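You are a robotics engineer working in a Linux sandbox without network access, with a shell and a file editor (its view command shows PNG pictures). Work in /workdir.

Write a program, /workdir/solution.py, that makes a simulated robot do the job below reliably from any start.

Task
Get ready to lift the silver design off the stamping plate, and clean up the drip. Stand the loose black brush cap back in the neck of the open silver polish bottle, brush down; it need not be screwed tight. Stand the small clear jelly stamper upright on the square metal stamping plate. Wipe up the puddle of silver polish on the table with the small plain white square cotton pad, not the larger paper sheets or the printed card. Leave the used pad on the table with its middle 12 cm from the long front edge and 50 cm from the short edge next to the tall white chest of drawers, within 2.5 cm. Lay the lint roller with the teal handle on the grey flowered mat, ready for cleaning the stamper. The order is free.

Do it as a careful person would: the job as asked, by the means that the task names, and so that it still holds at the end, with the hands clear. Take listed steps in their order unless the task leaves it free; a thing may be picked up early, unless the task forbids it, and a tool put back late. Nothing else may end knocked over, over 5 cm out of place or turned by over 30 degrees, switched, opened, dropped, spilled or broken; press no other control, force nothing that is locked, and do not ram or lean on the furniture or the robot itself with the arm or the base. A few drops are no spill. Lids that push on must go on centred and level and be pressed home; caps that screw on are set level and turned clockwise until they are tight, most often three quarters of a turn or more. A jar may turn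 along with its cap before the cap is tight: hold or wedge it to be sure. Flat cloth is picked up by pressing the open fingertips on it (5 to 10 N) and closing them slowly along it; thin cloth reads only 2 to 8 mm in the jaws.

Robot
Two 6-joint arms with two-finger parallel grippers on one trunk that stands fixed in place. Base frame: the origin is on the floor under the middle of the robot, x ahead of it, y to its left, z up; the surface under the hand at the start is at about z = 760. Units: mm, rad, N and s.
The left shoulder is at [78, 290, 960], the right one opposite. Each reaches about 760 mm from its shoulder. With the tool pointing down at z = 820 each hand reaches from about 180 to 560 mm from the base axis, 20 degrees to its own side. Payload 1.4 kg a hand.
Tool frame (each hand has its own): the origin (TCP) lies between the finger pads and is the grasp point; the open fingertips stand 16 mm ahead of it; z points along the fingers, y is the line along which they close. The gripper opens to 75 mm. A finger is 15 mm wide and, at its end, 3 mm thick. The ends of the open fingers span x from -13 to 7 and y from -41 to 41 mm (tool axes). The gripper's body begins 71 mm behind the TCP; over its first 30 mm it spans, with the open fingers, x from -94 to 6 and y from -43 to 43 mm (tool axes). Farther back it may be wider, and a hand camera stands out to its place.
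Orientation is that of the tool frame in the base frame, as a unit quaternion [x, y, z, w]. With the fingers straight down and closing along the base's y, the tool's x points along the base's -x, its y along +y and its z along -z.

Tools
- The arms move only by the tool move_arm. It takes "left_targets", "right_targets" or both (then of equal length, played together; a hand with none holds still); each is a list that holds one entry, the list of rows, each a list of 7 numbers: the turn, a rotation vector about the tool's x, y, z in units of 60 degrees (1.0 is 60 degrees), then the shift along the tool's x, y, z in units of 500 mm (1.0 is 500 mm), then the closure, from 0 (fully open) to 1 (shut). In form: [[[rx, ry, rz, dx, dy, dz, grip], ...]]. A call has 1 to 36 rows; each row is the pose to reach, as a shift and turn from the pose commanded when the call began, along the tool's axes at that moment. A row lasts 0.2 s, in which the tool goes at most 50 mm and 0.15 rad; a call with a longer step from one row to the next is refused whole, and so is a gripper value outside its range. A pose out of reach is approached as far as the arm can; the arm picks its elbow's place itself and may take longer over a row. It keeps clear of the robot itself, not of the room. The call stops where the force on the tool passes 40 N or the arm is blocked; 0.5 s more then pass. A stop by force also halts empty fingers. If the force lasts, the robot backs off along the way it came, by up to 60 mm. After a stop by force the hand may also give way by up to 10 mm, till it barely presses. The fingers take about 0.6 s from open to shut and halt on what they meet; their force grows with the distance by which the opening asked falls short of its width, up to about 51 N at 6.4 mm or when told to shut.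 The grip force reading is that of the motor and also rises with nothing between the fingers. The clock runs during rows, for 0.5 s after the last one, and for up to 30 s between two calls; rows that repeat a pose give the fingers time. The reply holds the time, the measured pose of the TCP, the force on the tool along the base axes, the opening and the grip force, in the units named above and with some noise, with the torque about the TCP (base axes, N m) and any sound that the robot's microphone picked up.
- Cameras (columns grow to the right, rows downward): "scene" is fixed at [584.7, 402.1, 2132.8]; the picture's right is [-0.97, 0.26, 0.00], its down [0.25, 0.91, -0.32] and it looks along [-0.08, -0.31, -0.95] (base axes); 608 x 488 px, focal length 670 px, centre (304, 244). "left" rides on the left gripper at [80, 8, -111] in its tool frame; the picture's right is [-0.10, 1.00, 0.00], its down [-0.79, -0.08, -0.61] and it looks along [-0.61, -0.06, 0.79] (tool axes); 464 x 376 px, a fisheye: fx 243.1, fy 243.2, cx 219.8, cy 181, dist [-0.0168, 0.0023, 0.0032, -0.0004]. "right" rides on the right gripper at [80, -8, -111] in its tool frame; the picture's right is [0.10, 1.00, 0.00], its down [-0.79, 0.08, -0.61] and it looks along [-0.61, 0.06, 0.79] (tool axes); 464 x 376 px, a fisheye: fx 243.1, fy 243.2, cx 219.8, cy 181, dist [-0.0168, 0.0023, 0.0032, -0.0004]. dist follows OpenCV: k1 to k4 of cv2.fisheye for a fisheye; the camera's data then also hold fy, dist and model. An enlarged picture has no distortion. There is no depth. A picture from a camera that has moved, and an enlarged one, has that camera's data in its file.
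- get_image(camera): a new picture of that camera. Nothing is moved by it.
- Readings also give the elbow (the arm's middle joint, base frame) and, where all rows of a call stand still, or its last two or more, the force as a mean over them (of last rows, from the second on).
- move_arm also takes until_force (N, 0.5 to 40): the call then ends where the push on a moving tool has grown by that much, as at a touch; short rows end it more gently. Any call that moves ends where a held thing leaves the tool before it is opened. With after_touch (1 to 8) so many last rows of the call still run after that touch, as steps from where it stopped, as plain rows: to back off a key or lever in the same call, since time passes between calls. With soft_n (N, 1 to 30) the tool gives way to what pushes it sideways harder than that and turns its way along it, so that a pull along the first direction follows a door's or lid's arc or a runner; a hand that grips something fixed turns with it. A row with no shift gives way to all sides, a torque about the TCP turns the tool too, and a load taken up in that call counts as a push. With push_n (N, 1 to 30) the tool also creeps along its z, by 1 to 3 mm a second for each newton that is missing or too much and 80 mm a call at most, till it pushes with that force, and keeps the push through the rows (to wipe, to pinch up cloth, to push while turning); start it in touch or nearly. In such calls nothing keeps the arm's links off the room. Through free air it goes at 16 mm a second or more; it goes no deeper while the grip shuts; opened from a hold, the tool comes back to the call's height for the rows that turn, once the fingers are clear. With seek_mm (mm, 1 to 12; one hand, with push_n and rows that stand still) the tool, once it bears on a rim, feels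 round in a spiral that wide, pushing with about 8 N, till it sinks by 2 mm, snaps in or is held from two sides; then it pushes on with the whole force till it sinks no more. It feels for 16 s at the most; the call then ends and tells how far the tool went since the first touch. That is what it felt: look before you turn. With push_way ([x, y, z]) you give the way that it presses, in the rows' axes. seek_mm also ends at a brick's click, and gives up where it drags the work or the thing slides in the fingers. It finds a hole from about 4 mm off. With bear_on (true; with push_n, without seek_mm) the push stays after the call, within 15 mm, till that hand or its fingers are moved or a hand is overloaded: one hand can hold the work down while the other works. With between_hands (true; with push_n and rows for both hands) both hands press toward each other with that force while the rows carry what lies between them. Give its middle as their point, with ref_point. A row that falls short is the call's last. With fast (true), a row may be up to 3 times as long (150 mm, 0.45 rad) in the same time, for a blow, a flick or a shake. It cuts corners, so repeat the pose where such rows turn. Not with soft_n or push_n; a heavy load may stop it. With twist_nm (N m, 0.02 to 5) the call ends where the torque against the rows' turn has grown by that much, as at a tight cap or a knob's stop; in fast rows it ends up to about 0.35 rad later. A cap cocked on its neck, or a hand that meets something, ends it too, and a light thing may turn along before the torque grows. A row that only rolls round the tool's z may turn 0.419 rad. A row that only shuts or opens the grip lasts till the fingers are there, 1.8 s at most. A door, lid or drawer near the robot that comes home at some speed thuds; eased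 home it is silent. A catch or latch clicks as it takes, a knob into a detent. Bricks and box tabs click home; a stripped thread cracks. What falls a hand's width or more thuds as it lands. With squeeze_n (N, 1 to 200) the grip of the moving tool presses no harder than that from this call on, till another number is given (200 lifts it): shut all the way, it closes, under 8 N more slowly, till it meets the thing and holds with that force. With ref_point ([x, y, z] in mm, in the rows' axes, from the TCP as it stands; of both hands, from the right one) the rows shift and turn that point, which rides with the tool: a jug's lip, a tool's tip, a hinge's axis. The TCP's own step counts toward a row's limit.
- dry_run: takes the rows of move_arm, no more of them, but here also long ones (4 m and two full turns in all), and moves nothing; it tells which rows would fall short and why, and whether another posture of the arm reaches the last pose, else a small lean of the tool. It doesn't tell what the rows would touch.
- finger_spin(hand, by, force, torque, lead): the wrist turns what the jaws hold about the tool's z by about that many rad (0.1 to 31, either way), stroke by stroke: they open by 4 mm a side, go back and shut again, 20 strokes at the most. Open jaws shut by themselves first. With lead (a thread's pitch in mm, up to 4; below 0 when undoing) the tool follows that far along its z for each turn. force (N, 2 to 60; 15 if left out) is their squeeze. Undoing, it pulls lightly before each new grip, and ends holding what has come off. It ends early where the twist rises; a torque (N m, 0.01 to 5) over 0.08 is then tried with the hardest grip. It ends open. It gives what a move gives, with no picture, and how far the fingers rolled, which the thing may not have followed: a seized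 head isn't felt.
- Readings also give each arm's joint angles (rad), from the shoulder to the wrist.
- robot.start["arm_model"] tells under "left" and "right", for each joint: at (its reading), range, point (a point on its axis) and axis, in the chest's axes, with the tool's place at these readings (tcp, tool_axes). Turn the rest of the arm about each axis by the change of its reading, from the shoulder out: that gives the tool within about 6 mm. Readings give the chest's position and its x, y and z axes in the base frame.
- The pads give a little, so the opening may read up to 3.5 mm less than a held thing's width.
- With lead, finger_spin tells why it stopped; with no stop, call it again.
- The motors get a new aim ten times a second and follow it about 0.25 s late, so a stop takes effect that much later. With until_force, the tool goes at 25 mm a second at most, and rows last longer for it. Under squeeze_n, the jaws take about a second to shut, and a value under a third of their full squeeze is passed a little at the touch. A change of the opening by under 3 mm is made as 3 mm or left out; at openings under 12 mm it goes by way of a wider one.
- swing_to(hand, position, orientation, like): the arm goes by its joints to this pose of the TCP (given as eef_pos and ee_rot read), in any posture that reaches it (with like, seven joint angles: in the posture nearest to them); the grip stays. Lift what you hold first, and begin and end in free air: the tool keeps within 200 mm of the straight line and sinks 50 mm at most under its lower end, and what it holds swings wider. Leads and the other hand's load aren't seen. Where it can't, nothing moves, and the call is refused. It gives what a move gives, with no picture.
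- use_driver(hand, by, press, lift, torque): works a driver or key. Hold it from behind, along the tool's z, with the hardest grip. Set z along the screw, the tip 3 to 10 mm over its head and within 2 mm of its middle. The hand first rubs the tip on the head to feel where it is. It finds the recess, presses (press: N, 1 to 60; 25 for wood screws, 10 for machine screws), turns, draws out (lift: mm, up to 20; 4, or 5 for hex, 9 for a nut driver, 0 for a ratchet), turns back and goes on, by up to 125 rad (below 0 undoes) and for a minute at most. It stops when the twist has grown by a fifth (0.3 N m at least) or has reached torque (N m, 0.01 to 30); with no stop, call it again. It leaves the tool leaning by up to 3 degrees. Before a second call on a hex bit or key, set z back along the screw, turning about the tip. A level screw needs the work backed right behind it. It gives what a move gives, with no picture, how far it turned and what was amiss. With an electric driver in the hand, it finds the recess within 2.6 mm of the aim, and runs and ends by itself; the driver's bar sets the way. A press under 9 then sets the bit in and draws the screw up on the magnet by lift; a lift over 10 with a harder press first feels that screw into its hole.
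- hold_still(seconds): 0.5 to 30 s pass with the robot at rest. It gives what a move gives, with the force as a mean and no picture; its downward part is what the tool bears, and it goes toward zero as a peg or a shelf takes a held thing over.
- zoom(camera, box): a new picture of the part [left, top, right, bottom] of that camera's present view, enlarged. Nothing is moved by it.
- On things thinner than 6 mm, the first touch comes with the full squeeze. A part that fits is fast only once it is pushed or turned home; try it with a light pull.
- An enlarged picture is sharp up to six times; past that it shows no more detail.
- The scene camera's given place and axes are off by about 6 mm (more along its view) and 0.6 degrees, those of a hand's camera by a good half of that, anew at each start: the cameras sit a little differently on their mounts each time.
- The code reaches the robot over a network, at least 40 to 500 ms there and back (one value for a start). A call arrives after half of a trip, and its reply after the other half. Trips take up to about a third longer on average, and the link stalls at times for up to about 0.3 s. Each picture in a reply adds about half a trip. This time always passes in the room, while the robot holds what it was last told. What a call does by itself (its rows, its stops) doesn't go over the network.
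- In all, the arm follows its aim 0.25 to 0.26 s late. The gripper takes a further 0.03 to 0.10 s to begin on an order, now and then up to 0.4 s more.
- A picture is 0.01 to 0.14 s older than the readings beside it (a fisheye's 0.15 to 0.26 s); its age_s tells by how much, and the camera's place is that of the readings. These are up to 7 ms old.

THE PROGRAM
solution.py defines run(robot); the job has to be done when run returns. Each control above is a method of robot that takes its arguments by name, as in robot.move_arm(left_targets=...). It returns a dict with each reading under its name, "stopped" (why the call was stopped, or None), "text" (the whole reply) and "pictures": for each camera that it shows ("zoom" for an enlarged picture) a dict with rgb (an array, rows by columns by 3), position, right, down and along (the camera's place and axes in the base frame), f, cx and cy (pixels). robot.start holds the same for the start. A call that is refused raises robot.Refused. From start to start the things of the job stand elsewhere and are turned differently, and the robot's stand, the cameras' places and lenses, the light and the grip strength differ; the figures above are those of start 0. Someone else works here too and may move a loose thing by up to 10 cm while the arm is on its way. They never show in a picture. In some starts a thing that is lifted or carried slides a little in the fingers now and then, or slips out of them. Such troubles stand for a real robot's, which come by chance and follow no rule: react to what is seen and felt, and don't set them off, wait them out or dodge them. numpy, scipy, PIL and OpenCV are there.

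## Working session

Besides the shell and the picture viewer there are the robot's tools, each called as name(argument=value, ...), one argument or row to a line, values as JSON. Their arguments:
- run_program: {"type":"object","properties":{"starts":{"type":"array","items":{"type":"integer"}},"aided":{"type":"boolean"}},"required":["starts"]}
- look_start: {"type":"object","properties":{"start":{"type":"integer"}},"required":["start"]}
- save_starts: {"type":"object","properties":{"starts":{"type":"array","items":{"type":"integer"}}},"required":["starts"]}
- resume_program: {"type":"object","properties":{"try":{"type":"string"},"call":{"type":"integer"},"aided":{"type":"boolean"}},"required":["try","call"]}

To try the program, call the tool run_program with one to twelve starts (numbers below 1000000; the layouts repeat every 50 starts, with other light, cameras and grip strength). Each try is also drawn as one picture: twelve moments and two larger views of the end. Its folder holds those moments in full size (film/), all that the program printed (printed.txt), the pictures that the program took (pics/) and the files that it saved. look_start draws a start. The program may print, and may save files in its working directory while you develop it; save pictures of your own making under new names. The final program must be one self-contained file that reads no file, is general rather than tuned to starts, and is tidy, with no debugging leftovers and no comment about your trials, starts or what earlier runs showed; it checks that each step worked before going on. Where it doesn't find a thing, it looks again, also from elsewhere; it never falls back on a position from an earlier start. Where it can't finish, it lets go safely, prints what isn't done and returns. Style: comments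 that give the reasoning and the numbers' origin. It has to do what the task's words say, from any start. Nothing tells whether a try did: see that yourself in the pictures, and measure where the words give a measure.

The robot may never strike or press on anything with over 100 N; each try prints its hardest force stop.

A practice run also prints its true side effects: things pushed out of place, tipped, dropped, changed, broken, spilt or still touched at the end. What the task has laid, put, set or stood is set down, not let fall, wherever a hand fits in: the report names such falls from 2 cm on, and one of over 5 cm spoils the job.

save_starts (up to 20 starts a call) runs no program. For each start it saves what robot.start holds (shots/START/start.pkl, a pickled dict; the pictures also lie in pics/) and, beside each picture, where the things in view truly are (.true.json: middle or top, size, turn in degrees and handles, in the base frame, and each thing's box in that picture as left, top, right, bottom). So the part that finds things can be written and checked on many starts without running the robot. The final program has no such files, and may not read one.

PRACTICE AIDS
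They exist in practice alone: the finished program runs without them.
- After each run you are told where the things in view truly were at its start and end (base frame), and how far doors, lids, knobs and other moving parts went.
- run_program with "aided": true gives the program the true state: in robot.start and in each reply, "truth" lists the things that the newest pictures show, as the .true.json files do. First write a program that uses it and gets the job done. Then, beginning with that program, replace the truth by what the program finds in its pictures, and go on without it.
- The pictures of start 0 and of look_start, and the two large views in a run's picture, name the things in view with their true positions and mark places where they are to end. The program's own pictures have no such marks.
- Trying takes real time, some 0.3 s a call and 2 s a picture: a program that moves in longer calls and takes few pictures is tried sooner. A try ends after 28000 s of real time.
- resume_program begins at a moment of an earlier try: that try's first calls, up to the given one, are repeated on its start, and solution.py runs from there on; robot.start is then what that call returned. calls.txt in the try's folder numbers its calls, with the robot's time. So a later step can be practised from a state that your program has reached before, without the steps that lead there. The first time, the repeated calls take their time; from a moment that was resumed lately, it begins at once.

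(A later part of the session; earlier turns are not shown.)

View /workdir/v/a.png

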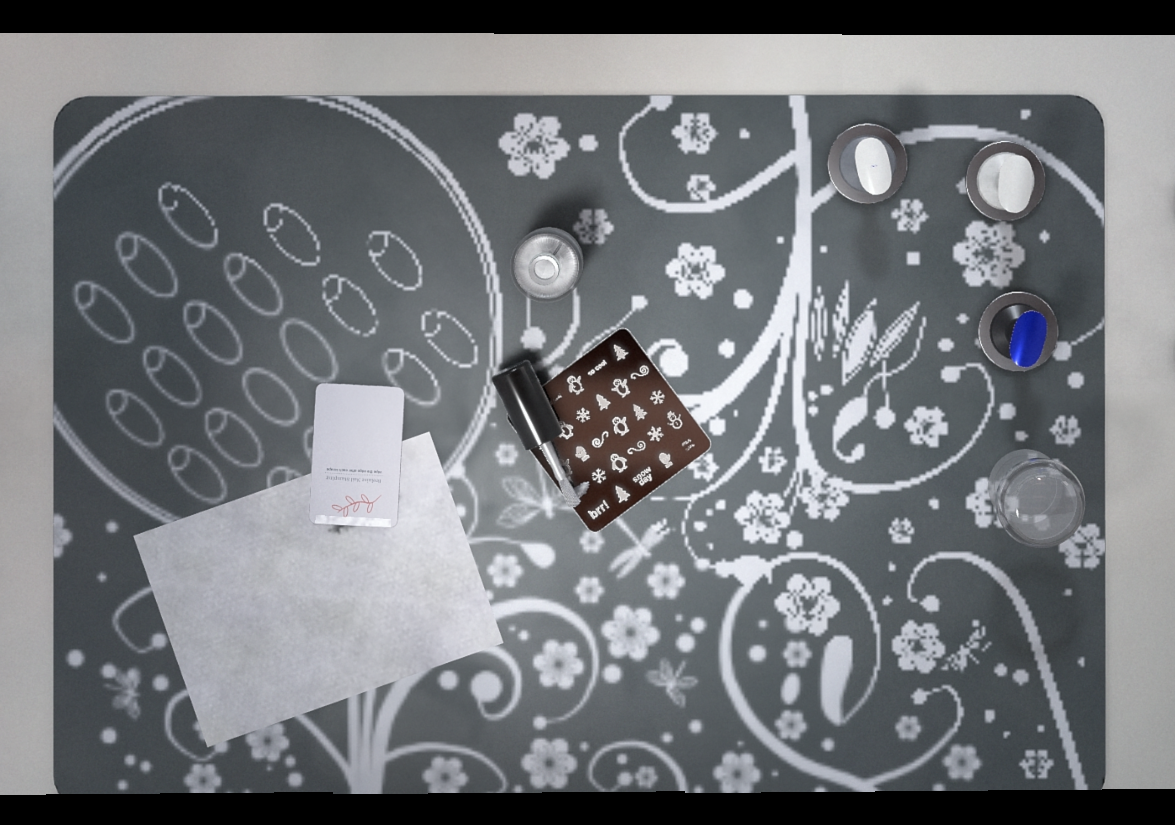

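```bash
cd /workdir; cat > loc0.py <<'E'
from vis0 import *
def grey(a): return cv2.cvtColor(a,cv2.COLOR_RGB2GRAY).astype(np.float32)
def fit_mat(cams,m):
    # true-frame calibration of the scene camera from the mat's edges
    v=np.zeros(6);c0=cams[0]
    for reach in (20,4,2):
        obs=[]
        for ax,sg in ((0,1),(0,-1),(1,1),(1,-1)):
            half=(142.5,210)[ax];ln=(210,142.5)[ax]-20
            t=np.arange(-ln,ln,3.);d=np.arange(-reach,reach+.01,.2)
            P=np.zeros((len(t),len(d),3));P[...,ax]=sg*(half+d);P[...,1-ax]=t[:,None];P+=m
            cs=[c.moved(v) for c in cams];g=grey(mosaic(cs,P))
            gr=ndi.gaussian_filter1d(g,2,axis=1,order=1);gr[ndi.minimum_filter1d(g,25,axis=1)==0]=0
            k=gr.argmax(1);Q=P[np.arange(len(t)),k];ok=gr.max(1)>3
            obs.append((ax,sg*half,c0.moved(v).px(Q[ok])))
        def res(v): 
            c=c0.moved(v);return np.concatenate([(c.hit(uv,m[2])-m)[:,ax]-h for ax,h,uv in obs]+[v[:3]*3,v[3:]/300])
        r=least_squares(res,v,loss='cauchy',f_scale=reach/10,x_scale=[.001]*3+[1]*3);v=r.x
        print(reach,np.degrees(v[:3]),v[3:],np.median(abs(r.fun)),len(r.fun))
    return v
class Map:
    def __init__(s,cams,m,res=.4):
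        s.P=plane(m,175,240,res,761);s.res=res;s.rgb=mosaic(cams,s.P);s.g=grey(s.rgb);s.m=m
        s.pyr=[s.g]+[cv2.GaussianBlur(s.g,(0,0),k) for k in (1.2,2.5)]
    def view(s,cam,ss=2):
        h,w=cam.rgb.shape[:2]
        if not hasattr(s,'rays') or s.key!=(cam.f,tuple(cam.c),h):
            uu,vv=np.meshgrid((np.arange(w*ss)+.5)/ss-.5,(np.arange(h*ss)+.5)/ss-.5)
            s.rays=(cam.ray(np.stack([uu,vv],-1))@cam.R).astype(np.float32);s.key=(cam.f,tuple(cam.c),h)
        d=s.rays@cam.R.T.astype(np.float32);k=(761-cam.C[2])/np.minimum(d[...,2],-1e-3)
        x=(cam.C[0]+d[...,0]*k-s.P[0,0,0])/s.res;y=(cam.C[1]+d[...,1]*k-s.P[0,0,1])/s.res
        im=cv2.remap(s.pyr[1],y.astype(np.float32),x.astype(np.float32),cv2.INTER_LINEAR)
        ok=cv2.resize((im>0).astype(np.float32),(w,h),interpolation=cv2.INTER_AREA)>.99
        return cv2.resize(im,(w,h),interpolation=cv2.INTER_AREA),ok
def localise(M,cam,dbg=None):
    g=grey(cam.rgb);v=np.zeros(6);sc=cam.f/243
    for reach,half in ((int(30*sc),14),(6,10),(2,8),(2,8)):
        c=cam.moved(v);ref,ok=M.view(c);h,w=g.shape
        ok=ndi.minimum_filter(ok,2*half+1,mode='constant');a=[];b=[]
        gp=cv2.copyMakeBorder(g,reach,reach,reach,reach,cv2.BORDER_REPLICATE)
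        for y in range(half,h-half,half):
            for x in range(half,w-half,half):
                if not ok[y,x]: continue
                t=ref[y-half:y+half+1,x-half:x+half+1]
                if t.std()<8: continue
                r=cv2.matchTemplate(gp[y-half:y+half+1+2*reach,x-half:x+half+1+2*reach],t,cv2.TM_CCOEFF_NORMED)
                _,mx,_,(i,j)=cv2.minMaxLoc(r)
                if mx<.6 or min(i,j)==0 or max(i,j)==2*reach: continue
                di=(r[j,i+1]-r[j,i-1])/(2*(2*mx-r[j,i+1]-r[j,i-1])+1e-9);dj=(r[j+1,i]-r[j-1,i])/(2*(2*mx-r[j+1,i]-r[j-1,i])+1e-9)
                a.append((x,y));b.append((x+i+di-reach,y+j+dj-reach))
        if len(a)<8: return None
        a=np.array(a,float);b=np.array(b);P=c.hit(a,761)
        def res(v): return np.concatenate([(cam.moved(v).px(P)-b).ravel(),v[:3]*2,v[3:]/30])
        for fs in ((reach/3,reach/8,reach/20) if reach>10 else (reach/6,)):
            r=least_squares(res,v,loss='cauchy',f_scale=fs,x_scale=[.005]*3+[1]*3);v=r.x
        e=np.linalg.norm(r.fun[:-6].reshape(-1,2),axis=1)
    return v,len(a),(e<.6).sum(),np.median(e)
if __name__=='__main__':
    L=pickle.load(open('runs/005_start2/log.pkl','rb'))
    cams=[Cam(e['pic']) for e in L[:6]];m=np.array([648,0,761.])
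    v=fit_mat(cams,m);M=Map([c.moved(v) for c in cams],m)
    for e in L[12:]:
        c=Cam(e['pic']);h=e['cam'];t=time.time();r=localise(M,c)
        if r is None: print(h,'none');continue
        p=np.array(e['state'][h+'_eef_pos']);R=Rot.from_quat(e['state'][h+'_ee_rot']).as_matrix()
        c2=c.moved(r[0]);D=c2.R@c.R.T;p2=c2.C+D@(p-c.C)
        print(h,'fish' if c.k is not None else 'zoom',p,'dtcp',p2-p,'rot(tool)',np.degrees(R.T@Rot.from_matrix(D).as_rotvec()),'dcam',r[0][3:],r[1:3],'%.2f %.1fs'%(r[3],time.time()-t),np.delete(e['state'][h+'_joint angles'],2))
E
python3 loc0.py
```

```text
20 [14.36  2.19  1.06] [-267.89   46.24  -65.34] 1.762302919809656 403
4 [14.95  8.53  1.86] [-270.55  163.76  -98.06] 0.18628703705634564 318
2 [14.92  9.1   1.89] [-269.08  173.84 -101.7 ] 0.07681755925662515 264
left fish [522.9  81.9 910.2] dtcp [-5.62  6.39 -4.28] rot(tool) [-0.36 -8.57  2.14] dcam [-13.03  12.86 -22.15] (451, np.int64(354)) 0.30 0.5s [ 0.44  0.83  0.93  1.01  1.57 -0.  ]
left zoom [522.9  81.9 910.2] dtcp [-4.82  6.42 -4.29] rot(tool) [-0.43 -8.46  2.09] dcam [-12.22  12.68 -21.92] (1254, np.int64(729)) 0.50 1.0s [ 0.44  0.83  0.93  1.01  1.57 -0.  ]
left fish [619.2  19.4 902.5] dtcp [-7.98  8.61  9.02] rot(tool) [ 0.34 -8.18  2.12] dcam [ -7.39  12.55 -10.33] (256, np.int64(165)) 0.42 0.4s [0.46 0.95 0.9  0.51 1.57 0.  ]
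left zoom [619.2  19.4 902.5] dtcp [-8.65  4.61  8.78] rot(tool) [-0.76 -8.05  1.76] dcam [ -9.38   6.34 -10.22] (148, np.int64(113)) 0.37 0.4s [0.46 0.95 0.9  0.51 1.57 0.  ]
left fish [620.7  18.4 861.2] dtcp [-5.69  6.93 11.65] rot(tool) [ 0.37 -7.37  2.14] dcam [-4.77 10.88 -5.84] (370, np.int64(190)) 0.58 0.4s [0.46 0.98 1.02 0.35 1.57 0.  ]
left zoom [620.7  18.4 861.2] dtcp [-2.08  4.74  9.91] rot(tool) [ 0.08 -7.2   2.12] dcam [-1.46  8.19 -7.14] (428, np.int64(281)) 0.38 0.5s [0.46 0.98 1.02 0.35 1.57 0.  ]
left fish [620.2  20.2 857.5] dtcp [-10.52   6.52  17.31] rot(tool) [-4.53 -5.72  2.01] dcam [-12.52   8.12   3.12] (362, np.int64(104)) 0.84 0.4s [ 0.5   0.97  1.05  0.34  1.6  -0.49]
left zoom [620.2  20.2 857.5] dtcp [-7.4   3.67 13.35] rot(tool) [-4.69 -6.03  1.6 ] dcam [-9.91  4.99 -1.9 ] (460, np.int64(79)) 0.95 0.6s [ 0.5   0.97  1.05  0.34  1.6  -0.49]
left fish [617.1  18.9 851.7] dtcp [-8.15  6.23 10.56] rot(tool) [ 3.46 -5.83  2.32] dcam [-9.34 10.98 -5.91] (389, np.int64(203)) 0.57 0.5s [0.43 0.98 1.06 0.33 1.55 0.48]
left zoom [617.1  18.9 851.7] dtcp [-6.1   6.92  9.33] rot(tool) [ 4.84 -5.57  2.83] dcam [-6.47 14.87 -7.88] (432, np.int64(283)) 0.40 0.6s [0.43 0.98 1.06 0.33 1.55 0.48]
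left fish [658.6 150.6 853. ] dtcp [-8.84  2.67 13.08] rot(tool) [-1.53 -7.03  1.29] dcam [-9.4   1.77 -3.51] (256, np.int64(180)) 0.36 0.4s [0.24 0.89 1.26 0.13 1.56 0.01]
left zoom [658.6 150.6 853. ] dtcp [-4.71  0.94 10.97] rot(tool) [-1.34 -6.88  1.08] dcam [-5.28  0.05 -5.3 ] (350, np.int64(293)) 0.27 0.4s [0.24 0.89 1.26 0.13 1.56 0.01]
left fish [559.3  50.2 862.1] dtcp [-4.46  5.77  4.15] rot(tool) [ 0.   -7.59  2.25] dcam [ -8.16  11.5  -12.68] (548, np.int64(351)) 0.42 0.5s [ 0.46  0.89  1.05  0.67  1.57 -0.  ]
left zoom [559.3  50.2 862.1] dtcp [-2.85  5.04  3.57] rot(tool) [-0.1  -7.48  2.17] dcam [ -6.66  10.47 -13.01] (993, np.int64(496)) 0.60 0.9s [ 0.46  0.89  1.05  0.67  1.57 -0.  ]
left fish [561.5  50.9 899.2] dtcp [-17.78  -1.99   6.02] rot(tool) [-10.21   2.1    1.56] dcam [-34.58   1.76  -0.63] (435, np.int64(145)) 0.78 0.5s [ 0.55  0.73  1.27  0.62  1.62 -1.49]
left zoom [561.5  50.9 899.2] dtcp [-17.3   -0.46  10.11] rot(tool) [-9.44  2.12  1.48] dcam [-33.12   2.74   4.29] (710, np.int64(186)) 0.87 1.0s [ 0.55  0.73  1.27  0.62  1.62 -1.49]
left fish [560.2  48.4 900.5] dtcp [-15.78  15.17   5.6 ] rot(tool) [8.82 1.96 2.86] dcam [-29.47  27.74  -5.15] (387, np.int64(226)) 0.46 0.5s [0.37 0.72 1.28 0.61 1.52 1.48]
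left zoom [560.2  48.4 900.5] dtcp [-16.2   14.97   5.37] rot(tool) [8.99 2.01 3.09] dcam [-30.26  27.95  -5.73] (924, np.int64(510)) 0.50 1.0s [0.37 0.72 1.28 0.61 1.52 1.48]
right fish [519.  -82.2 905.3] dtcp [-8.19 21.93  8.89] rot(tool) [ 5.52 -0.32  2.34] dcam [-14.55  34.29   8.2 ] (279, np.int64(135)) 0.67 0.5s [ 0.44  0.83  0.96  1.    1.57 -0.01]
right zoom [519.  -82.2 905.3] dtcp [-9.05 22.87  9.49] rot(tool) [ 5.87 -0.1   2.51] dcam [-15.55  36.21   9.25] (551, np.int64(169)) 0.94 1.0s [ 0.44  0.83  0.96  1.    1.57 -0.01]
right fish [619.8 -17.7 901.3] dtcp [-9.76 11.63 11.3 ] rot(tool) [ 5.01 -0.41  0.5 ] dcam [-14.65  20.76  10.42] (307, np.int64(165)) 0.54 0.4s [0.47 0.96 0.89 0.51 1.58 0.  ]
right zoom [619.8 -17.7 901.3] dtcp [-13.35  10.29  12.58] rot(tool) [ 5.47 -0.71  0.57] dcam [-18.76  20.25  10.99] (500, np.int64(250)) 0.60 0.5s [0.47 0.96 0.89 0.51 1.58 0.  ]
right fish [622.4 -16.6 863.8] dtcp [-5.87 12.4   7.18] rot(tool) [ 4.   -0.41  0.73] dcam [-10.09  20.05   6.35] (303, np.int64(139)) 0.69 0.5s [0.47 0.98 1.   0.36 1.58 0.  ]
right zoom [622.4 -16.6 863.8] dtcp [-11.49   8.85   8.81] rot(tool) [ 4.98 -0.85  1.11] dcam [-16.86  18.61   6.9 ] (586, np.int64(277)) 0.63 0.7s [0.47 0.98 1.   0.36 1.58 0.  ]
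right fish [618.2 -20.7 849.1] dtcp [-2.75 14.73  2.53] rot(tool) [ 2.9  -3.64  0.49] dcam [-5.4  23.21 -3.18] (269, np.int64(94)) 0.78 0.5s [0.42 0.98 1.06 0.33 1.54 0.49]
right zoom [618.2 -20.7 849.1] dtcp [-8.52 12.48  6.46] rot(tool) [ 4.14 -3.64  1.28] dcam [-11.43  24.22   1.91] (562, np.int64(302)) 0.54 0.8s [0.42 0.98 1.06 0.33 1.54 0.49]
right fish [619.1 -22.4 854.3] dtcp [-7.9   7.36  7.34] rot(tool) [4.15 2.43 1.04] dcam [-15.25  15.55   9.54] (291, np.int64(72)) 0.98 0.5s [ 0.5   0.97  1.07  0.33  1.59 -0.48]
right zoom [619.1 -22.4 854.3] dtcp [-12.64   0.7   10.92] rot(tool) [3.7  2.01 1.01] dcam [-19.27   7.89  12.53] (550, np.int64(308)) 0.44 0.8s [ 0.5   0.97  1.07  0.33  1.59 -0.48]
right fish [ 659.3 -149.1  862.5] dtcp [-8.44  3.26 14.41] rot(tool) [ 3.83 -0.45  0.75] dcam [-10.82  11.33  13.35] (193, np.int64(64)) 0.86 0.4s [ 0.25  0.87  1.25  0.14  1.58 -0.01]
right zoom [ 659.3 -149.1  862.5] dtcp [-11.41   1.09  11.96] rot(tool) [ 5.23 -1.89  1.14] dcam [-14.67  12.16   7.37] (108, np.int64(39)) 0.93 0.4s [ 0.25  0.87  1.25  0.14  1.58 -0.01]
right fish [559.5 -51.6 863.1] dtcp [-5.69 16.28  5.39] rot(tool) [ 4.53 -0.32  1.64] dcam [-10.96  25.97   4.78] (367, np.int64(161)) 0.75 0.6s [0.46 0.87 1.09 0.64 1.57 0.  ]
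right zoom [559.5 -51.6 863.1] dtcp [-8.1  15.66  6.34] rot(tool) [ 5.27 -0.55  2.  ] dcam [-14.36  27.     5.19] (466, np.int64(78)) 0.96 1.0s [0.46 0.87 1.09 0.64 1.57 0.  ]
right fish [561.9 -45.7 897.5] dtcp [-5.88 18.13 -4.16] rot(tool) [-3.08 -7.28  0.37] dcam [-10.81  30.59 -16.75] (404, np.int64(118)) 0.95 0.5s [0.38 0.74 1.25 0.63 1.53 1.49]
right zoom [561.9 -45.7 897.5] dtcp [-4.37 18.53 -7.58] rot(tool) [-3.27 -8.06  0.07] dcam [ -9.89  32.12 -21.71] (712, np.int64(365)) 0.58 1.0s [0.38 0.74 1.25 0.63 1.53 1.49]
right fish [561.5 -54.  899.9] dtcp [ 0.07  9.18 -1.88] rot(tool) [-0.69  0.81  1.33] dcam [-1.39 10.01 -1.23] (195, np.int64(88)) 0.65 0.6s [ 0.55  0.71  1.3   0.6   1.61 -1.49]
right zoom [561.5 -54.  899.9] dtcp [-5.88  8.22 21.72] rot(tool) [-2.06  4.85  0.26] dcam [-9.83 16.83 28.9 ] (453, np.int64(134)) 0.95 1.2s [ 0.55  0.71  1.3   0.6   1.61 -1.49]
```

```bash
cd /workdir; cat >> lib.py <<'E'
def tiles(b,poly,res):
    sc=b.r.start['pictures']['scene'];H,W=sc['rgb'].shape[:2]
    uv=proj(sc,poly);d=(np.mean(poly,0)-sc['position'])@sc['along']
    w=min(W,max(W/6,W*res*sc['f']/d));size=np.array([w,w*H/W])
    lo=np.clip(uv.min(0),0,[W,H]-size);hi=np.clip(uv.max(0),lo+size,[W,H])
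    n=np.ceil((hi-lo-size)/(size*.95)).astype(int)+1
    out=[]
    for x in np.linspace(lo[0],hi[0]-size[0],n[0]):
        for y in np.linspace(lo[1],hi[1]-size[1],n[1]):
            box=np.float32([[x,y],[x+size[0],y],[x+size[0],y+size[1]],[x,y+size[1]]])
            if cv2.intersectConvexConvex(box,np.float32(uv))[0]>1: out.append(b.zoom('scene',[x,y,x+size[0],y+size[1]]))
    return out
def rect(c,hx,hy): return np.array([[c[0]+a*hx,c[1]+b*hy,761.] for a,b in ((1,1),(1,-1),(-1,-1),(-1,1))])
E
cat > solution.py <<'E'
import sys; sys.path.insert(0,'/workdir')
from lib import *
def run(robot):
    b=Bot(robot);T=things(robot.start);m=np.array(T['flowered work mat']['centre'])
    def tag(t,n): 
        for e in b.log[n:]: e['tag']=t
    b.joint('left',[130,490,1010],tool(70,0));b.joint('right',[130,-490,1010],tool(-70,0))
    b.pic('scene');b.pic('left');b.pic('right');tag('park',0);n=len(b.log)
    tiles(b,rect(m,170,235),.4);tag('mat',n);n=len(b.log)
    tiles(b,rect(m+[-290,-100,0],150,220),.8);tag('front',n);n=len(b.log)
    for h,sg in (('left',1),('right',-1)):
        for (x,y,z,t,roll) in [(330,250,950,0,0),(500,80,900,15,0),(620,20,865,45,0),(560,50,870,30,40),(560,50,900,30,-90)]:
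            y*=sg;az=np.degrees(np.arctan2(y-300*sg,x-60))
            try: r=b.joint(h,[x,y,z],tool(az,t,roll))
            except AssertionError as e: print('skip',e);continue
            b.pic(h)
        b.joint(h,[130,490*sg,1010],tool(70*sg,0))
    tag('hand',n)
    b.dump()
E
```

```text
(no output)
```

run_program(
  starts=[0,1,2,3,4,5],
  aided=true,
)

```text
start 0: the program ran to its end; ended at 44 s after 37 calls; force stops 0; side effects: none; picture: runs/006_start0/film.png
truly, at the start (base frame, mm): polish brush cap middle [641.0, 35.0, 770.0], turned 32.0 degrees; silver stamping polish middle [564.0, 45.0, 785.0], turned -66.0 degrees; jelly stamper middle [654.0, 183.0, 784.0], turned -109.0 degrees; penguin stamping plate middle [639.0, 62.0, 762.0], turned 126.0 degrees; cotton pad middle [400.0, -100.0, 761.0], its own corners [[369.0, -77.0, 761.0], [377.0, -131.0, 761.0], [431.0, -123.0, 761.0], [423.0, -69.0, 761.0]], 100% lying open; table front strip top [355.0, 50.0, 760.0], turned -90.0 degrees; lint roller middle [380.0, 295.0, 783.0], turned -150.0 degrees; flowered work mat middle [648.0, 50.0, 761.0], turned -90.0 degrees; sticky roll middle [336.0, 270.0, 783.0], turned to -0.0 degrees (shut 0.0, open 360.0); practice nail on the grey stand middle [533.0, 165.0, 778.0], turned -78.0 degrees; practice nail on the white stand middle [540.0, 220.0, 778.0], turned -95.0 degrees; polish brush cap middle [555.0, -205.0, 798.0], turned -115.0 degrees; practice nail on the pink stand middle [550.0, 305.0, 777.0], turned -86.0 degrees; practice nail on the black stand middle [600.0, 225.0, 778.0], turned -104.0 degrees; blue stamping polish middle [555.0, -205.0, 783.0], turned -115.0 degrees; jelly stamper head middle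 [654.0, 183.0, 813.0], slid to -0.0 (shut 0.0, open 4.0)
truly, at the end (base frame, mm): polish brush cap middle [641.0, 35.0, 770.0], turned 32.0 degrees; silver stamping polish middle [564.0, 45.0, 785.0], turned -66.0 degrees; jelly stamper middle [654.0, 183.0, 784.0], turned -109.0 degrees; penguin stamping plate middle [639.0, 62.0, 762.0], turned 126.0 degrees; cotton pad middle [400.0, -100.0, 761.0], its own corners [[369.0, -77.0, 761.0], [377.0, -131.0, 761.0], [431.0, -123.0, 761.0], [423.0, -69.0, 761.0]], 100% lying open; table front strip top [355.0, 50.0, 760.0], turned -90.0 degrees; lint roller middle [380.0, 295.0, 783.0], turned -150.0 degrees; flowered work mat middle [648.0, 50.0, 761.0], turned -90.0 degrees; sticky roll middle [336.0, 270.0, 783.0], turned to -0.0 degrees (shut 0.0, open 360.0)
truly, parts that move: sticky roll turns from 0 (shut) to 360 (open) degrees: -0 at the start, -0 to -0 on the way, -0 at the end; jelly stamper head slides from 0 (shut) to 4 (open) mm: -0 at the start, -0 to -0 on the way, -0 at the end

start 1: the program ran to its end; ended at 47 s after 40 calls; force stops 0; side effects: none; picture: runs/006_start1/film.png
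truly, at the start (base frame, mm): polish brush cap middle [591.0, 35.0, 770.0], turned 32.0 degrees; silver stamping polish middle [506.0, 38.0, 785.0], turned 76.0 degrees; jelly stamper middle [612.0, 233.0, 784.0], turned 47.0 degrees; penguin stamping plate middle [589.0, 62.0, 762.0], turned 126.0 degrees; cotton pad middle [350.0, -100.0, 761.0], its own corners [[319.0, -77.0, 761.0], [327.0, -131.0, 761.0], [381.0, -123.0, 761.0], [373.0, -69.0, 761.0]], 100% lying open; table front strip top [305.0, 50.0, 760.0], turned -90.0 degrees; lint roller middle [381.0, 378.0, 783.0], turned -129.0 degrees; flowered work mat middle [598.0, 50.0, 761.0], turned -90.0 degrees; practice nail on the grey stand middle [483.0, 165.0, 778.0], turned -78.0 degrees; sticky roll middle [349.0, 338.0, 783.0], turned to -0.0 degrees (shut 0.0, open 360.0); practice nail on the white stand middle [490.0, 220.0, 778.0], turned -95.0 degrees; polish brush cap middle [505.0, -205.0, 798.0], turned -115.0 degrees; blue stamping polish middle [505.0, -205.0, 783.0], turned -115.0 degrees; practice nail on the pink stand middle [500.0, 305.0, 777.0], turned -86.0 degrees; practice nail on the black stand middle [550.0, 225.0, 778.0], turned -104.0 degrees; polish brush cap middle [515.0, -265.0, 798.0], turned -101.0 degrees
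truly, at the end (base frame, mm): polish brush cap middle [591.0, 35.0, 770.0], turned 32.0 degrees; silver stamping polish middle [506.0, 38.0, 785.0], turned 76.0 degrees; jelly stamper middle [612.0, 233.0, 784.0], turned 47.0 degrees; penguin stamping plate middle [589.0, 62.0, 762.0], turned 126.0 degrees; cotton pad middle [350.0, -100.0, 761.0], its own corners [[319.0, -77.0, 761.0], [327.0, -131.0, 761.0], [381.0, -123.0, 761.0], [373.0, -69.0, 761.0]], 100% lying open; table front strip top [305.0, 50.0, 760.0], turned -90.0 degrees; lint roller middle [381.0, 378.0, 783.0], turned -129.0 degrees; flowered work mat middle [598.0, 50.0, 761.0], turned -90.0 degrees; sticky roll middle [349.0, 338.0, 783.0], turned to -0.0 degrees (shut 0.0, open 360.0)
truly, parts that move: sticky roll turns from 0 (shut) to 360 (open) degrees: -0 at the start, -0 to -0 on the way, -0 at the end; jelly stamper head slides from 0 (shut) to 4 (open) mm: -0 at the start, -0 to -0 on the way, -0 at the end; dispenser lid turns from 0 (shut) to 125 (open) degrees: 0 at the start, 0 to 0 on the way, 0 at the end

start 2: the program ran to its end; ended at 53 s after 33 calls; force stops 0; side effects: none; picture: runs/006_start2/film.png
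truly, at the start (base frame, mm): polish brush cap middle [641.0, -15.0, 770.0], turned 32.0 degrees; silver stamping polish middle [572.0, -12.0, 785.0], turned 156.0 degrees; jelly stamper middle [662.0, 178.0, 784.0], turned -6.0 degrees; penguin stamping plate middle [639.0, 12.0, 762.0], turned 126.0 degrees; cotton pad middle [400.0, -150.0, 761.0], its own corners [[369.0, -127.0, 761.0], [377.0, -181.0, 761.0], [431.0, -173.0, 761.0], [423.0, -119.0, 761.0]], 100% lying open; table front strip top [355.0, 0.0, 760.0], turned -90.0 degrees; lint roller middle [353.0, 170.0, 783.0], turned -140.0 degrees; flowered work mat middle [648.0, 0.0, 761.0], turned -90.0 degrees; sticky roll middle [314.0, 137.0, 783.0], turned to -0.0 degrees (shut 0.0, open 360.0); practice nail on the grey stand middle [533.0, 115.0, 778.0], turned -78.0 degrees; practice nail on the white stand middle [540.0, 170.0, 778.0], turned -95.0 degrees; practice nail on the pink stand middle [550.0, 255.0, 777.0], turned -86.0 degrees; practice nail on the black stand middle [600.0, 175.0, 778.0], turned -104.0 degrees; polish brush cap middle [555.0, -255.0, 798.0], turned -115.0 degrees; practice nail on the yellow stand middle [555.0, 315.0, 777.0], turned -68.0 degrees; practice nail on the green stand middle [610.0, 255.0, 777.0], turned -77.0 degrees
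truly, at the end (base frame, mm): polish brush cap middle [641.0, -15.0, 770.0], turned 32.0 degrees; silver stamping polish middle [572.0, -12.0, 785.0], turned 156.0 degrees; jelly stamper middle [662.0, 178.0, 784.0], turned -6.0 degrees; penguin stamping plate middle [639.0, 12.0, 762.0], turned 126.0 degrees; cotton pad middle [400.0, -150.0, 761.0], its own corners [[369.0, -127.0, 761.0], [377.0, -181.0, 761.0], [431.0, -173.0, 761.0], [423.0, -119.0, 761.0]], 100% lying open; table front strip top [355.0, 0.0, 760.0], turned -90.0 degrees; lint roller middle [353.0, 170.0, 783.0], turned -140.0 degrees; flowered work mat middle [648.0, 0.0, 761.0], turned -90.0 degrees
truly, parts that move: sticky roll turns from 0 (shut) to 360 (open) degrees: -0 at the start, -0 to -0 on the way, -0 at the end; jelly stamper head slides from 0 (shut) to 4 (open) mm: -0 at the start, -0 to -0 on the way, -0 at the end

start 3: the program ran to its end; ended at 47 s after 40 calls; force stops 0; side effects: none; picture: runs/006_start3/film.png
truly, at the start (base frame, mm): polish brush cap middle [641.0, 85.0, 770.0], turned 32.0 degrees; silver stamping polish middle [569.0, 130.0, 785.0], turned 146.0 degrees; jelly stamper middle [620.0, 202.0, 784.0], turned 95.0 degrees; penguin stamping plate middle [639.0, 112.0, 762.0], turned 126.0 degrees; cotton pad middle [400.0, -50.0, 761.0], its own corners [[369.0, -27.0, 761.0], [377.0, -81.0, 761.0], [431.0, -73.0, 761.0], [423.0, -19.0, 761.0]], 100% lying open; table front strip top [355.0, 100.0, 760.0], turned -90.0 degrees; lint roller middle [293.0, 361.0, 783.0], turned -61.0 degrees; flowered work mat middle [648.0, 100.0, 761.0], turned -90.0 degrees; sticky roll middle [317.0, 316.0, 783.0], turned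 to -0.0 degrees (shut 0.0, open 360.0); practice nail on the grey stand middle [533.0, 215.0, 778.0], turned -78.0 degrees; practice nail on the white stand middle [540.0, 270.0, 778.0], turned -95.0 degrees; practice nail on the pink stand middle [550.0, 355.0, 777.0], turned -86.0 degrees; polish brush cap middle [555.0, -155.0, 798.0], turned -115.0 degrees; jelly stamper head middle [620.0, 202.0, 813.0], slid to -0.0 (shut 0.0, open 4.0); practice nail on the yellow stand middle [555.0, 415.0, 777.0], turned -68.0 degrees; practice nail on the black stand middle [600.0, 275.0, 778.0], turned -104.0 degrees
truly, at the end (base frame, mm): polish brush cap middle [641.0, 85.0, 770.0], turned 32.0 degrees; silver stamping polish middle [569.0, 130.0, 785.0], turned 146.0 degrees; jelly stamper middle [620.0, 202.0, 784.0], turned 95.0 degrees; penguin stamping plate middle [639.0, 112.0, 762.0], turned 126.0 degrees; cotton pad middle [400.0, -50.0, 761.0], its own corners [[369.0, -27.0, 761.0], [377.0, -81.0, 761.0], [431.0, -73.0, 761.0], [423.0, -19.0, 761.0]], 100% lying open; table front strip top [355.0, 100.0, 760.0], turned -90.0 degrees; lint roller middle [293.0, 361.0, 783.0], turned -61.0 degrees; flowered work mat middle [648.0, 100.0, 761.0], turned -90.0 degrees; sticky roll middle [317.0, 316.0, 783.0], turned to -0.0 degrees (shut 0.0, open 360.0)
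truly, parts that move: sticky roll turns from 0 (shut) to 360 (open) degrees: -0 at the start, -0 to -0 on the way, -0 at the end; jelly stamper head slides from 0 (shut) to 4 (open) mm: -0 at the start, -0 to -0 on the way, -0 at the end; dispenser lid turns from 0 (shut) to 125 (open) degrees: 0 at the start, 0 to 0 on the way, 0 at the end

start 4: the program ran to its end; ended at 63 s after 35 calls; force stops 0; side effects: none; picture: runs/006_start4/film.png
truly, at the start (base frame, mm): polish brush cap middle [591.0, -15.0, 770.0], turned 32.0 degrees; silver stamping polish middle [530.0, -147.0, 785.0], turned -17.0 degrees; jelly stamper middle [720.0, 177.0, 784.0], turned 75.0 degrees; penguin stamping plate middle [589.0, 12.0, 762.0], turned 126.0 degrees; cotton pad middle [350.0, -150.0, 761.0], its own corners [[319.0, -127.0, 761.0], [327.0, -181.0, 761.0], [381.0, -173.0, 761.0], [373.0, -119.0, 761.0]], 100% lying open; table front strip top [305.0, 0.0, 760.0], turned -90.0 degrees; lint roller middle [358.0, 186.0, 783.0], turned 73.0 degrees; flowered work mat middle [598.0, 0.0, 761.0], turned -90.0 degrees; sticky roll middle [373.0, 236.0, 783.0], turned to -0.0 degrees (shut 0.0, open 360.0); practice nail on the grey stand middle [483.0, 115.0, 778.0], turned -78.0 degrees; practice nail on the white stand middle [490.0, 170.0, 778.0], turned -95.0 degrees; polish brush cap middle [505.0, -255.0, 798.0], turned -115.0 degrees; blue stamping polish middle [505.0, -255.0, 783.0], turned -115.0 degrees; practice nail on the pink stand middle [500.0, 255.0, 777.0], turned -86.0 degrees; polish brush cap middle [515.0, -315.0, 798.0], turned -101.0 degrees; practice nail on the black stand middle [550.0, 175.0, 778.0], turned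 -104.0 degrees
truly, at the end (base frame, mm): polish brush cap middle [591.0, -15.0, 770.0], turned 32.0 degrees; silver stamping polish middle [530.0, -147.0, 785.0], turned -17.0 degrees; jelly stamper middle [720.0, 177.0, 784.0], turned 75.0 degrees; penguin stamping plate middle [589.0, 12.0, 762.0], turned 126.0 degrees; cotton pad middle [350.0, -150.0, 761.0], its own corners [[319.0, -127.0, 761.0], [327.0, -181.0, 761.0], [381.0, -173.0, 761.0], [373.0, -119.0, 761.0]], 100% lying open; table front strip top [305.0, 0.0, 760.0], turned -90.0 degrees; lint roller middle [358.0, 186.0, 783.0], turned 73.0 degrees; flowered work mat middle [598.0, 0.0, 761.0], turned -90.0 degrees; sticky roll middle [373.0, 236.0, 783.0], turned to -0.0 degrees (shut 0.0, open 360.0)
truly, parts that move: sticky roll turns from 0 (shut) to 360 (open) degrees: -0 at the start, -0 to -0 on the way, -0 at the end; jelly stamper head slides from 0 (shut) to 4 (open) mm: -0 at the start, -0 to -0 on the way, -0 at the end

start 5: the program ran to its end; ended at 44 s after 40 calls; force stops 0; side effects: none; picture: runs/006_start5/film.png
truly, at the start (base frame, mm): polish brush cap middle [591.0, 85.0, 770.0], turned 32.0 degrees; silver stamping polish middle [540.0, 19.0, 785.0], turned 115.0 degrees; jelly stamper middle [675.0, 239.0, 784.0], turned -40.0 degrees; penguin stamping plate middle [589.0, 112.0, 762.0], turned 126.0 degrees; cotton pad middle [350.0, -50.0, 761.0], its own corners [[319.0, -27.0, 761.0], [327.0, -81.0, 761.0], [381.0, -73.0, 761.0], [373.0, -19.0, 761.0]], 100% lying open; table front strip top [305.0, 100.0, 760.0], turned -90.0 degrees; lint roller middle [316.0, 223.0, 783.0], turned -168.0 degrees; flowered work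 mat middle [598.0, 100.0, 761.0], turned -90.0 degrees; sticky roll middle [265.0, 212.0, 783.0], turned to -0.0 degrees (shut 0.0, open 360.0); practice nail on the grey stand middle [483.0, 215.0, 778.0], turned -78.0 degrees; practice nail on the white stand middle [490.0, 270.0, 778.0], turned -95.0 degrees; polish brush cap middle [505.0, -155.0, 798.0], turned -115.0 degrees; practice nail on the pink stand middle [500.0, 355.0, 777.0], turned -86.0 degrees; practice nail on the black stand middle [550.0, 275.0, 778.0], turned -104.0 degrees; blue stamping polish middle [505.0, -155.0, 783.0], turned -115.0 degrees; polish brush cap middle [515.0, -215.0, 798.0], turned -101.0 degrees
truly, at the end (base frame, mm): polish brush cap middle [591.0, 85.0, 770.0], turned 32.0 degrees; silver stamping polish middle [540.0, 19.0, 785.0], turned 115.0 degrees; jelly stamper middle [675.0, 239.0, 784.0], turned -40.0 degrees; penguin stamping plate middle [589.0, 112.0, 762.0], turned 126.0 degrees; cotton pad middle [350.0, -50.0, 761.0], its own corners [[319.0, -27.0, 761.0], [327.0, -81.0, 761.0], [381.0, -73.0, 761.0], [373.0, -19.0, 761.0]], 100% lying open; table front strip top [305.0, 100.0, 760.0], turned -90.0 degrees; lint roller middle [316.0, 223.0, 783.0], turned -168.0 degrees; flowered work mat middle [598.0, 100.0, 761.0], turned -90.0 degrees; sticky roll middle [265.0, 212.0, 783.0], turned to -0.0 degrees (shut 0.0, open 360.0); practice nail on the yellow stand middle [505.0, 415.0, 777.0], turned -68.0 degrees
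truly, parts that move: sticky roll turns from 0 (shut) to 360 (open) degrees: -0 at the start, -0 to -0 on the way, -0 at the end; jelly stamper head slides from 0 (shut) to 4 (open) mm: -0 at the start, -0 to -0 on the way, -0 at the end; dispenser lid turns from 0 (shut) to 125 (open) degrees: 0 at the start, 0 to 0 on the way, 0 at the end
```

```bash
cd /workdir; cat > t1.py <<'E'
from loc0 import *
ims=[];pk=[]
for s in range(6):
    L=pickle.load(open(f'runs/006_start{s}/log.pkl','rb'))
    m=np.array([o for o in truth(s) if 'mat' in o['name']][0]['centre'])
    cams=[Cam(e['pic']) for e in L if e['tag']=='mat']
    print('start',s,len(cams))
    v=fit_mat(cams,m);M=Map([c.moved(v) for c in cams],m);ims.append(cv2.resize(M.rgb,None,fx=.5,fy=.5,interpolation=cv2.INTER_AREA));pk.append(L[0]['pic']['rgb'])
    for e in L:
        if e['tag']!='hand' or s>3: continue
        c=Cam(e['pic']);h=e['cam'];t=time.time();r=localise(M,c)
        if r is None: print(h,'none');continue
        p=np.array(e['state'][h+'_eef_pos']);R=Rot.from_quat(e['state'][h+'_ee_rot']).as_matrix()
        c2=c.moved(r[0]);D=c2.R@c.R.T;p2=c2.C+D@(p-c.C)
        print(h[0],p.astype(int),'dtcp',np.round(p2-p,1),'rot(tool)',np.round(np.degrees(R.T@Rot.from_matrix(D).as_rotvec()),1),'base',np.round(np.degrees(Rot.from_matrix(D).as_rotvec()),1),r[1],int(r[2]),'%.2f'%r[3])
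save('v/a.png',grid(ims,3));save('v/b.png',grid(pk,3))
E
python3 t1.py | grep -v "^20\|^4 "
```

```text
start 0 6
2 [0.23 0.12 0.34] [ 5.48  4.37 10.29] 0.004835987879573622 413
l [324 247 951] dtcp [2.6 5.6 0.6] rot(tool) [ 0.3 -1.2  2.1] base [-0.5 -1.1 -2.1] 118 103 0.15
l [500  78 900] dtcp [0.  2.2 2.7] rot(tool) [-0.2 -0.7  2.3] base [ 0.4 -1.  -2.2] 501 463 0.13
l [622  19 872] dtcp [-2.7 -0.9  4.9] rot(tool) [-0.1 -0.1  3. ] base [ 1.9 -1.1 -2. ] 489 433 0.13
l [558  50 855] dtcp [ 4.1 -4.6  2.5] rot(tool) [-1.1 -1.   1.7] base [ 0.2 -1.8 -1.4] 574 517 0.11
l [557  49 899] dtcp [-3.5 -0.8  0.5] rot(tool) [ 1.2 -0.4  3.3] base [ 1.2 -2.  -2.7] 545 513 0.12
r [ 328 -253  953] dtcp [ 5.7  3.1 -4.8] rot(tool) [ 0.5 -3.7 -2.5] base [ 0.2 -3.7  2.5] 76 71 0.13
r [498 -80 902] dtcp [3.2 4.5 1.9] rot(tool) [ 0.5 -3.  -2.2] base [ 0.4 -3.1  2. ] 403 372 0.12
r [624 -15 873] dtcp [-0.6  5.4 10.4] rot(tool) [ 0.5 -2.9 -2.7] base [-0.8 -3.6  1.5] 414 378 0.15
r [561 -48 851] dtcp [2.2 5.2 5.2] rot(tool) [-1.5 -2.7 -3.2] base [-0.5 -3.6  2.5] 626 574 0.09
r [558 -53 900] dtcp [-3.7 10.3  5.8] rot(tool) [ 3.4  0.4 -1.8] base [ 0.4 -3.6  1.3] 582 518 0.14
start 1 9
2 [-0.01  0.05  0.03] [-0.35 -3.45 -1.5 ] 0.0058407386522958404 420
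l [329 246 951] dtcp [-3.3 -2.   3.1] rot(tool) [ 1.4 -5.8  0.3] base [-2.5 -5.5 -0.3] 160 139 0.14
l [501  84 906] dtcp [-6.8 -2.5  6.8] rot(tool) [ 0.9 -5.6  0.1] base [-3.2 -4.7 -0.3] 620 584 0.10
l [621  19 867] dtcp [-10.7   0.8  14.9] rot(tool) [ 0.8 -5.3  0.6] base [-2.4 -4.7 -0.9] 447 400 0.15
l [562  50 855] dtcp [-5.1 -2.8 11.7] rot(tool) [-2.6 -4.8  0.1] base [-3.3 -4.4 -0.6] 611 549 0.12
l [555  48 899] dtcp [-12.4  -7.7  14.5] rot(tool) [5.1 0.3 1.4] base [-2.  -4.7 -1.4] 619 571 0.13
r [ 326 -249  952] dtcp [-3.4 -3.  -2.3] rot(tool) [2.8 1.5 3.8] base [-3.   1.  -3.8] 87 84 0.08
r [499 -78 902] dtcp [-2.3 -7.6 -5. ] rot(tool) [2.8 2.2 3.6] base [-2.6  1.2 -4.2] 536 507 0.12
r [620 -17 867] dtcp [-0.2 -4.7 -8.1] rot(tool) [2.6 2.1 3.5] base [-0.3  2.1 -4.3] 490 446 0.15
r [560 -48 855] dtcp [-1.5 -1.5 -9.4] rot(tool) [3.7 0.4 3.2] base [-1.8  2.  -4.1] 738 684 0.10
r [560 -53 900] dtcp [  0.8 -11.3  -9.9] rot(tool) [-2.2  2.6  3.5] base [-1.4  1.8 -4.3] 678 617 0.13
start 2 4
2 [-0.32 -0.1   0.08] [-9.56  1.76 -0.71] 0.007601904576091556 414
l [323 249 951] dtcp [1.5 0.8 2.4] rot(tool) [-0.2 -4.7  1.5] base [-0.8 -4.6 -1.5] 95 83 0.13
l [501  80 901] dtcp [-1.4 -2.9  6.7] rot(tool) [-0.3 -4.2  1.3] base [-1.2 -4.  -1.2] 456 412 0.13
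l [623  18 871] dtcp [-6.2 -1.3 13.9] rot(tool) [-0.3 -4.   1.6] base [-0.6 -4.2 -0.9] 419 374 0.13
l [561  51 854] dtcp [-1.2 -4.7 12.2] rot(tool) [-2.7 -3.1  1.2] base [-1.2 -4.  -1. ] 528 498 0.09
l [558  49 902] dtcp [-9.3 -4.5 10.9] rot(tool) [ 4.  -0.9  1.9] base [-0.3 -4.3 -1.2] 494 463 0.11
r [ 327 -250  953] dtcp [ 0.9  3.3 -2.3] rot(tool) [ 1.2 -1.8  1.5] base [-0.9 -2.  -1.5] 100 89 0.10
r [500 -79 902] dtcp [-0.9  3.8 -0.9] rot(tool) [ 1.4 -1.3  1.5] base [-0.3 -1.6 -1.8] 447 411 0.13
r [620 -17 869] dtcp [-2.1  4.   0.5] rot(tool) [ 1.2 -1.2  1.3] base [ 0.6 -1.  -1.8] 491 451 0.16
r [561 -49 855] dtcp [ 0.7  4.6 -0.3] rot(tool) [ 0.7 -1.8  1.1] base [-0.4 -1.3 -1.8] 658 605 0.09
r [559 -52 899] dtcp [-4.8 -1.3 -2.8] rot(tool) [0.9 0.7 1.6] base [ 0.5 -0.7 -1.7] 587 552 0.13
start 3 9
2 [-0.32 -0.49 -0.04] [-3.27 -5.04 -7.59] 0.005180820067693048 354
l [331 243 958] dtcp [1.7 6.8 1.8] rot(tool) [-1.6  4.2  3.4] base [ 2.3  3.9 -3.4] 108 96 0.11
l [498  81 901] dtcp [-0.4 12.3 -7.3] rot(tool) [-1.8  5.1  3.5] base [ 4.7  3.4 -2.9] 513 482 0.12
l [617  19 868] dtcp [  3.4  10.  -16. ] rot(tool) [-1.5  4.9  3.8] base [ 5.6  2.6 -1.6] 588 525 0.13
l [561  50 855] dtcp [  4.   11.7 -11.5] rot(tool) [1.7 5.  3.7] base [ 5.3  2.9 -2.4] 589 540 0.10
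l [556  46 898] dtcp [ -0.2   3.3 -16.2] rot(tool) [-4.9 -1.5  4. ] base [ 5.1  2.9 -2.6] 570 543 0.11
right none
r [500 -80 905] dtcp [ 1.3  2.6 -0.4] rot(tool) [ 0.8 -0.6 -0.1] base [-0.5 -0.9 -0.1] 343 329 0.10
r [622 -19 873] dtcp [0.7 1.9 2.1] rot(tool) [ 0.8 -0.6 -0.2] base [-0.4 -0.8 -0.4] 476 441 0.13
r [559 -48 848] dtcp [ 2.2  2.9 -1.1] rot(tool) [ 0.5 -0.8 -0.7] base [-0.9 -0.8  0.2] 551 519 0.09
r [561 -52 903] dtcp [-3.4  1.4 -1.3] rot(tool) [ 0.8  0.6 -0.2] base [-0.2 -1.  -0.2] 501 456 0.12
start 4 6
2 [ 0.16 -0.29  0.19] [  6.62   0.21 -11.04] 0.008133961942405676 422
start 5 9
2 [ 0.15 -0.45 -0.22] [-1.6  -3.35  9.9 ] 0.009358644768383328 340
```

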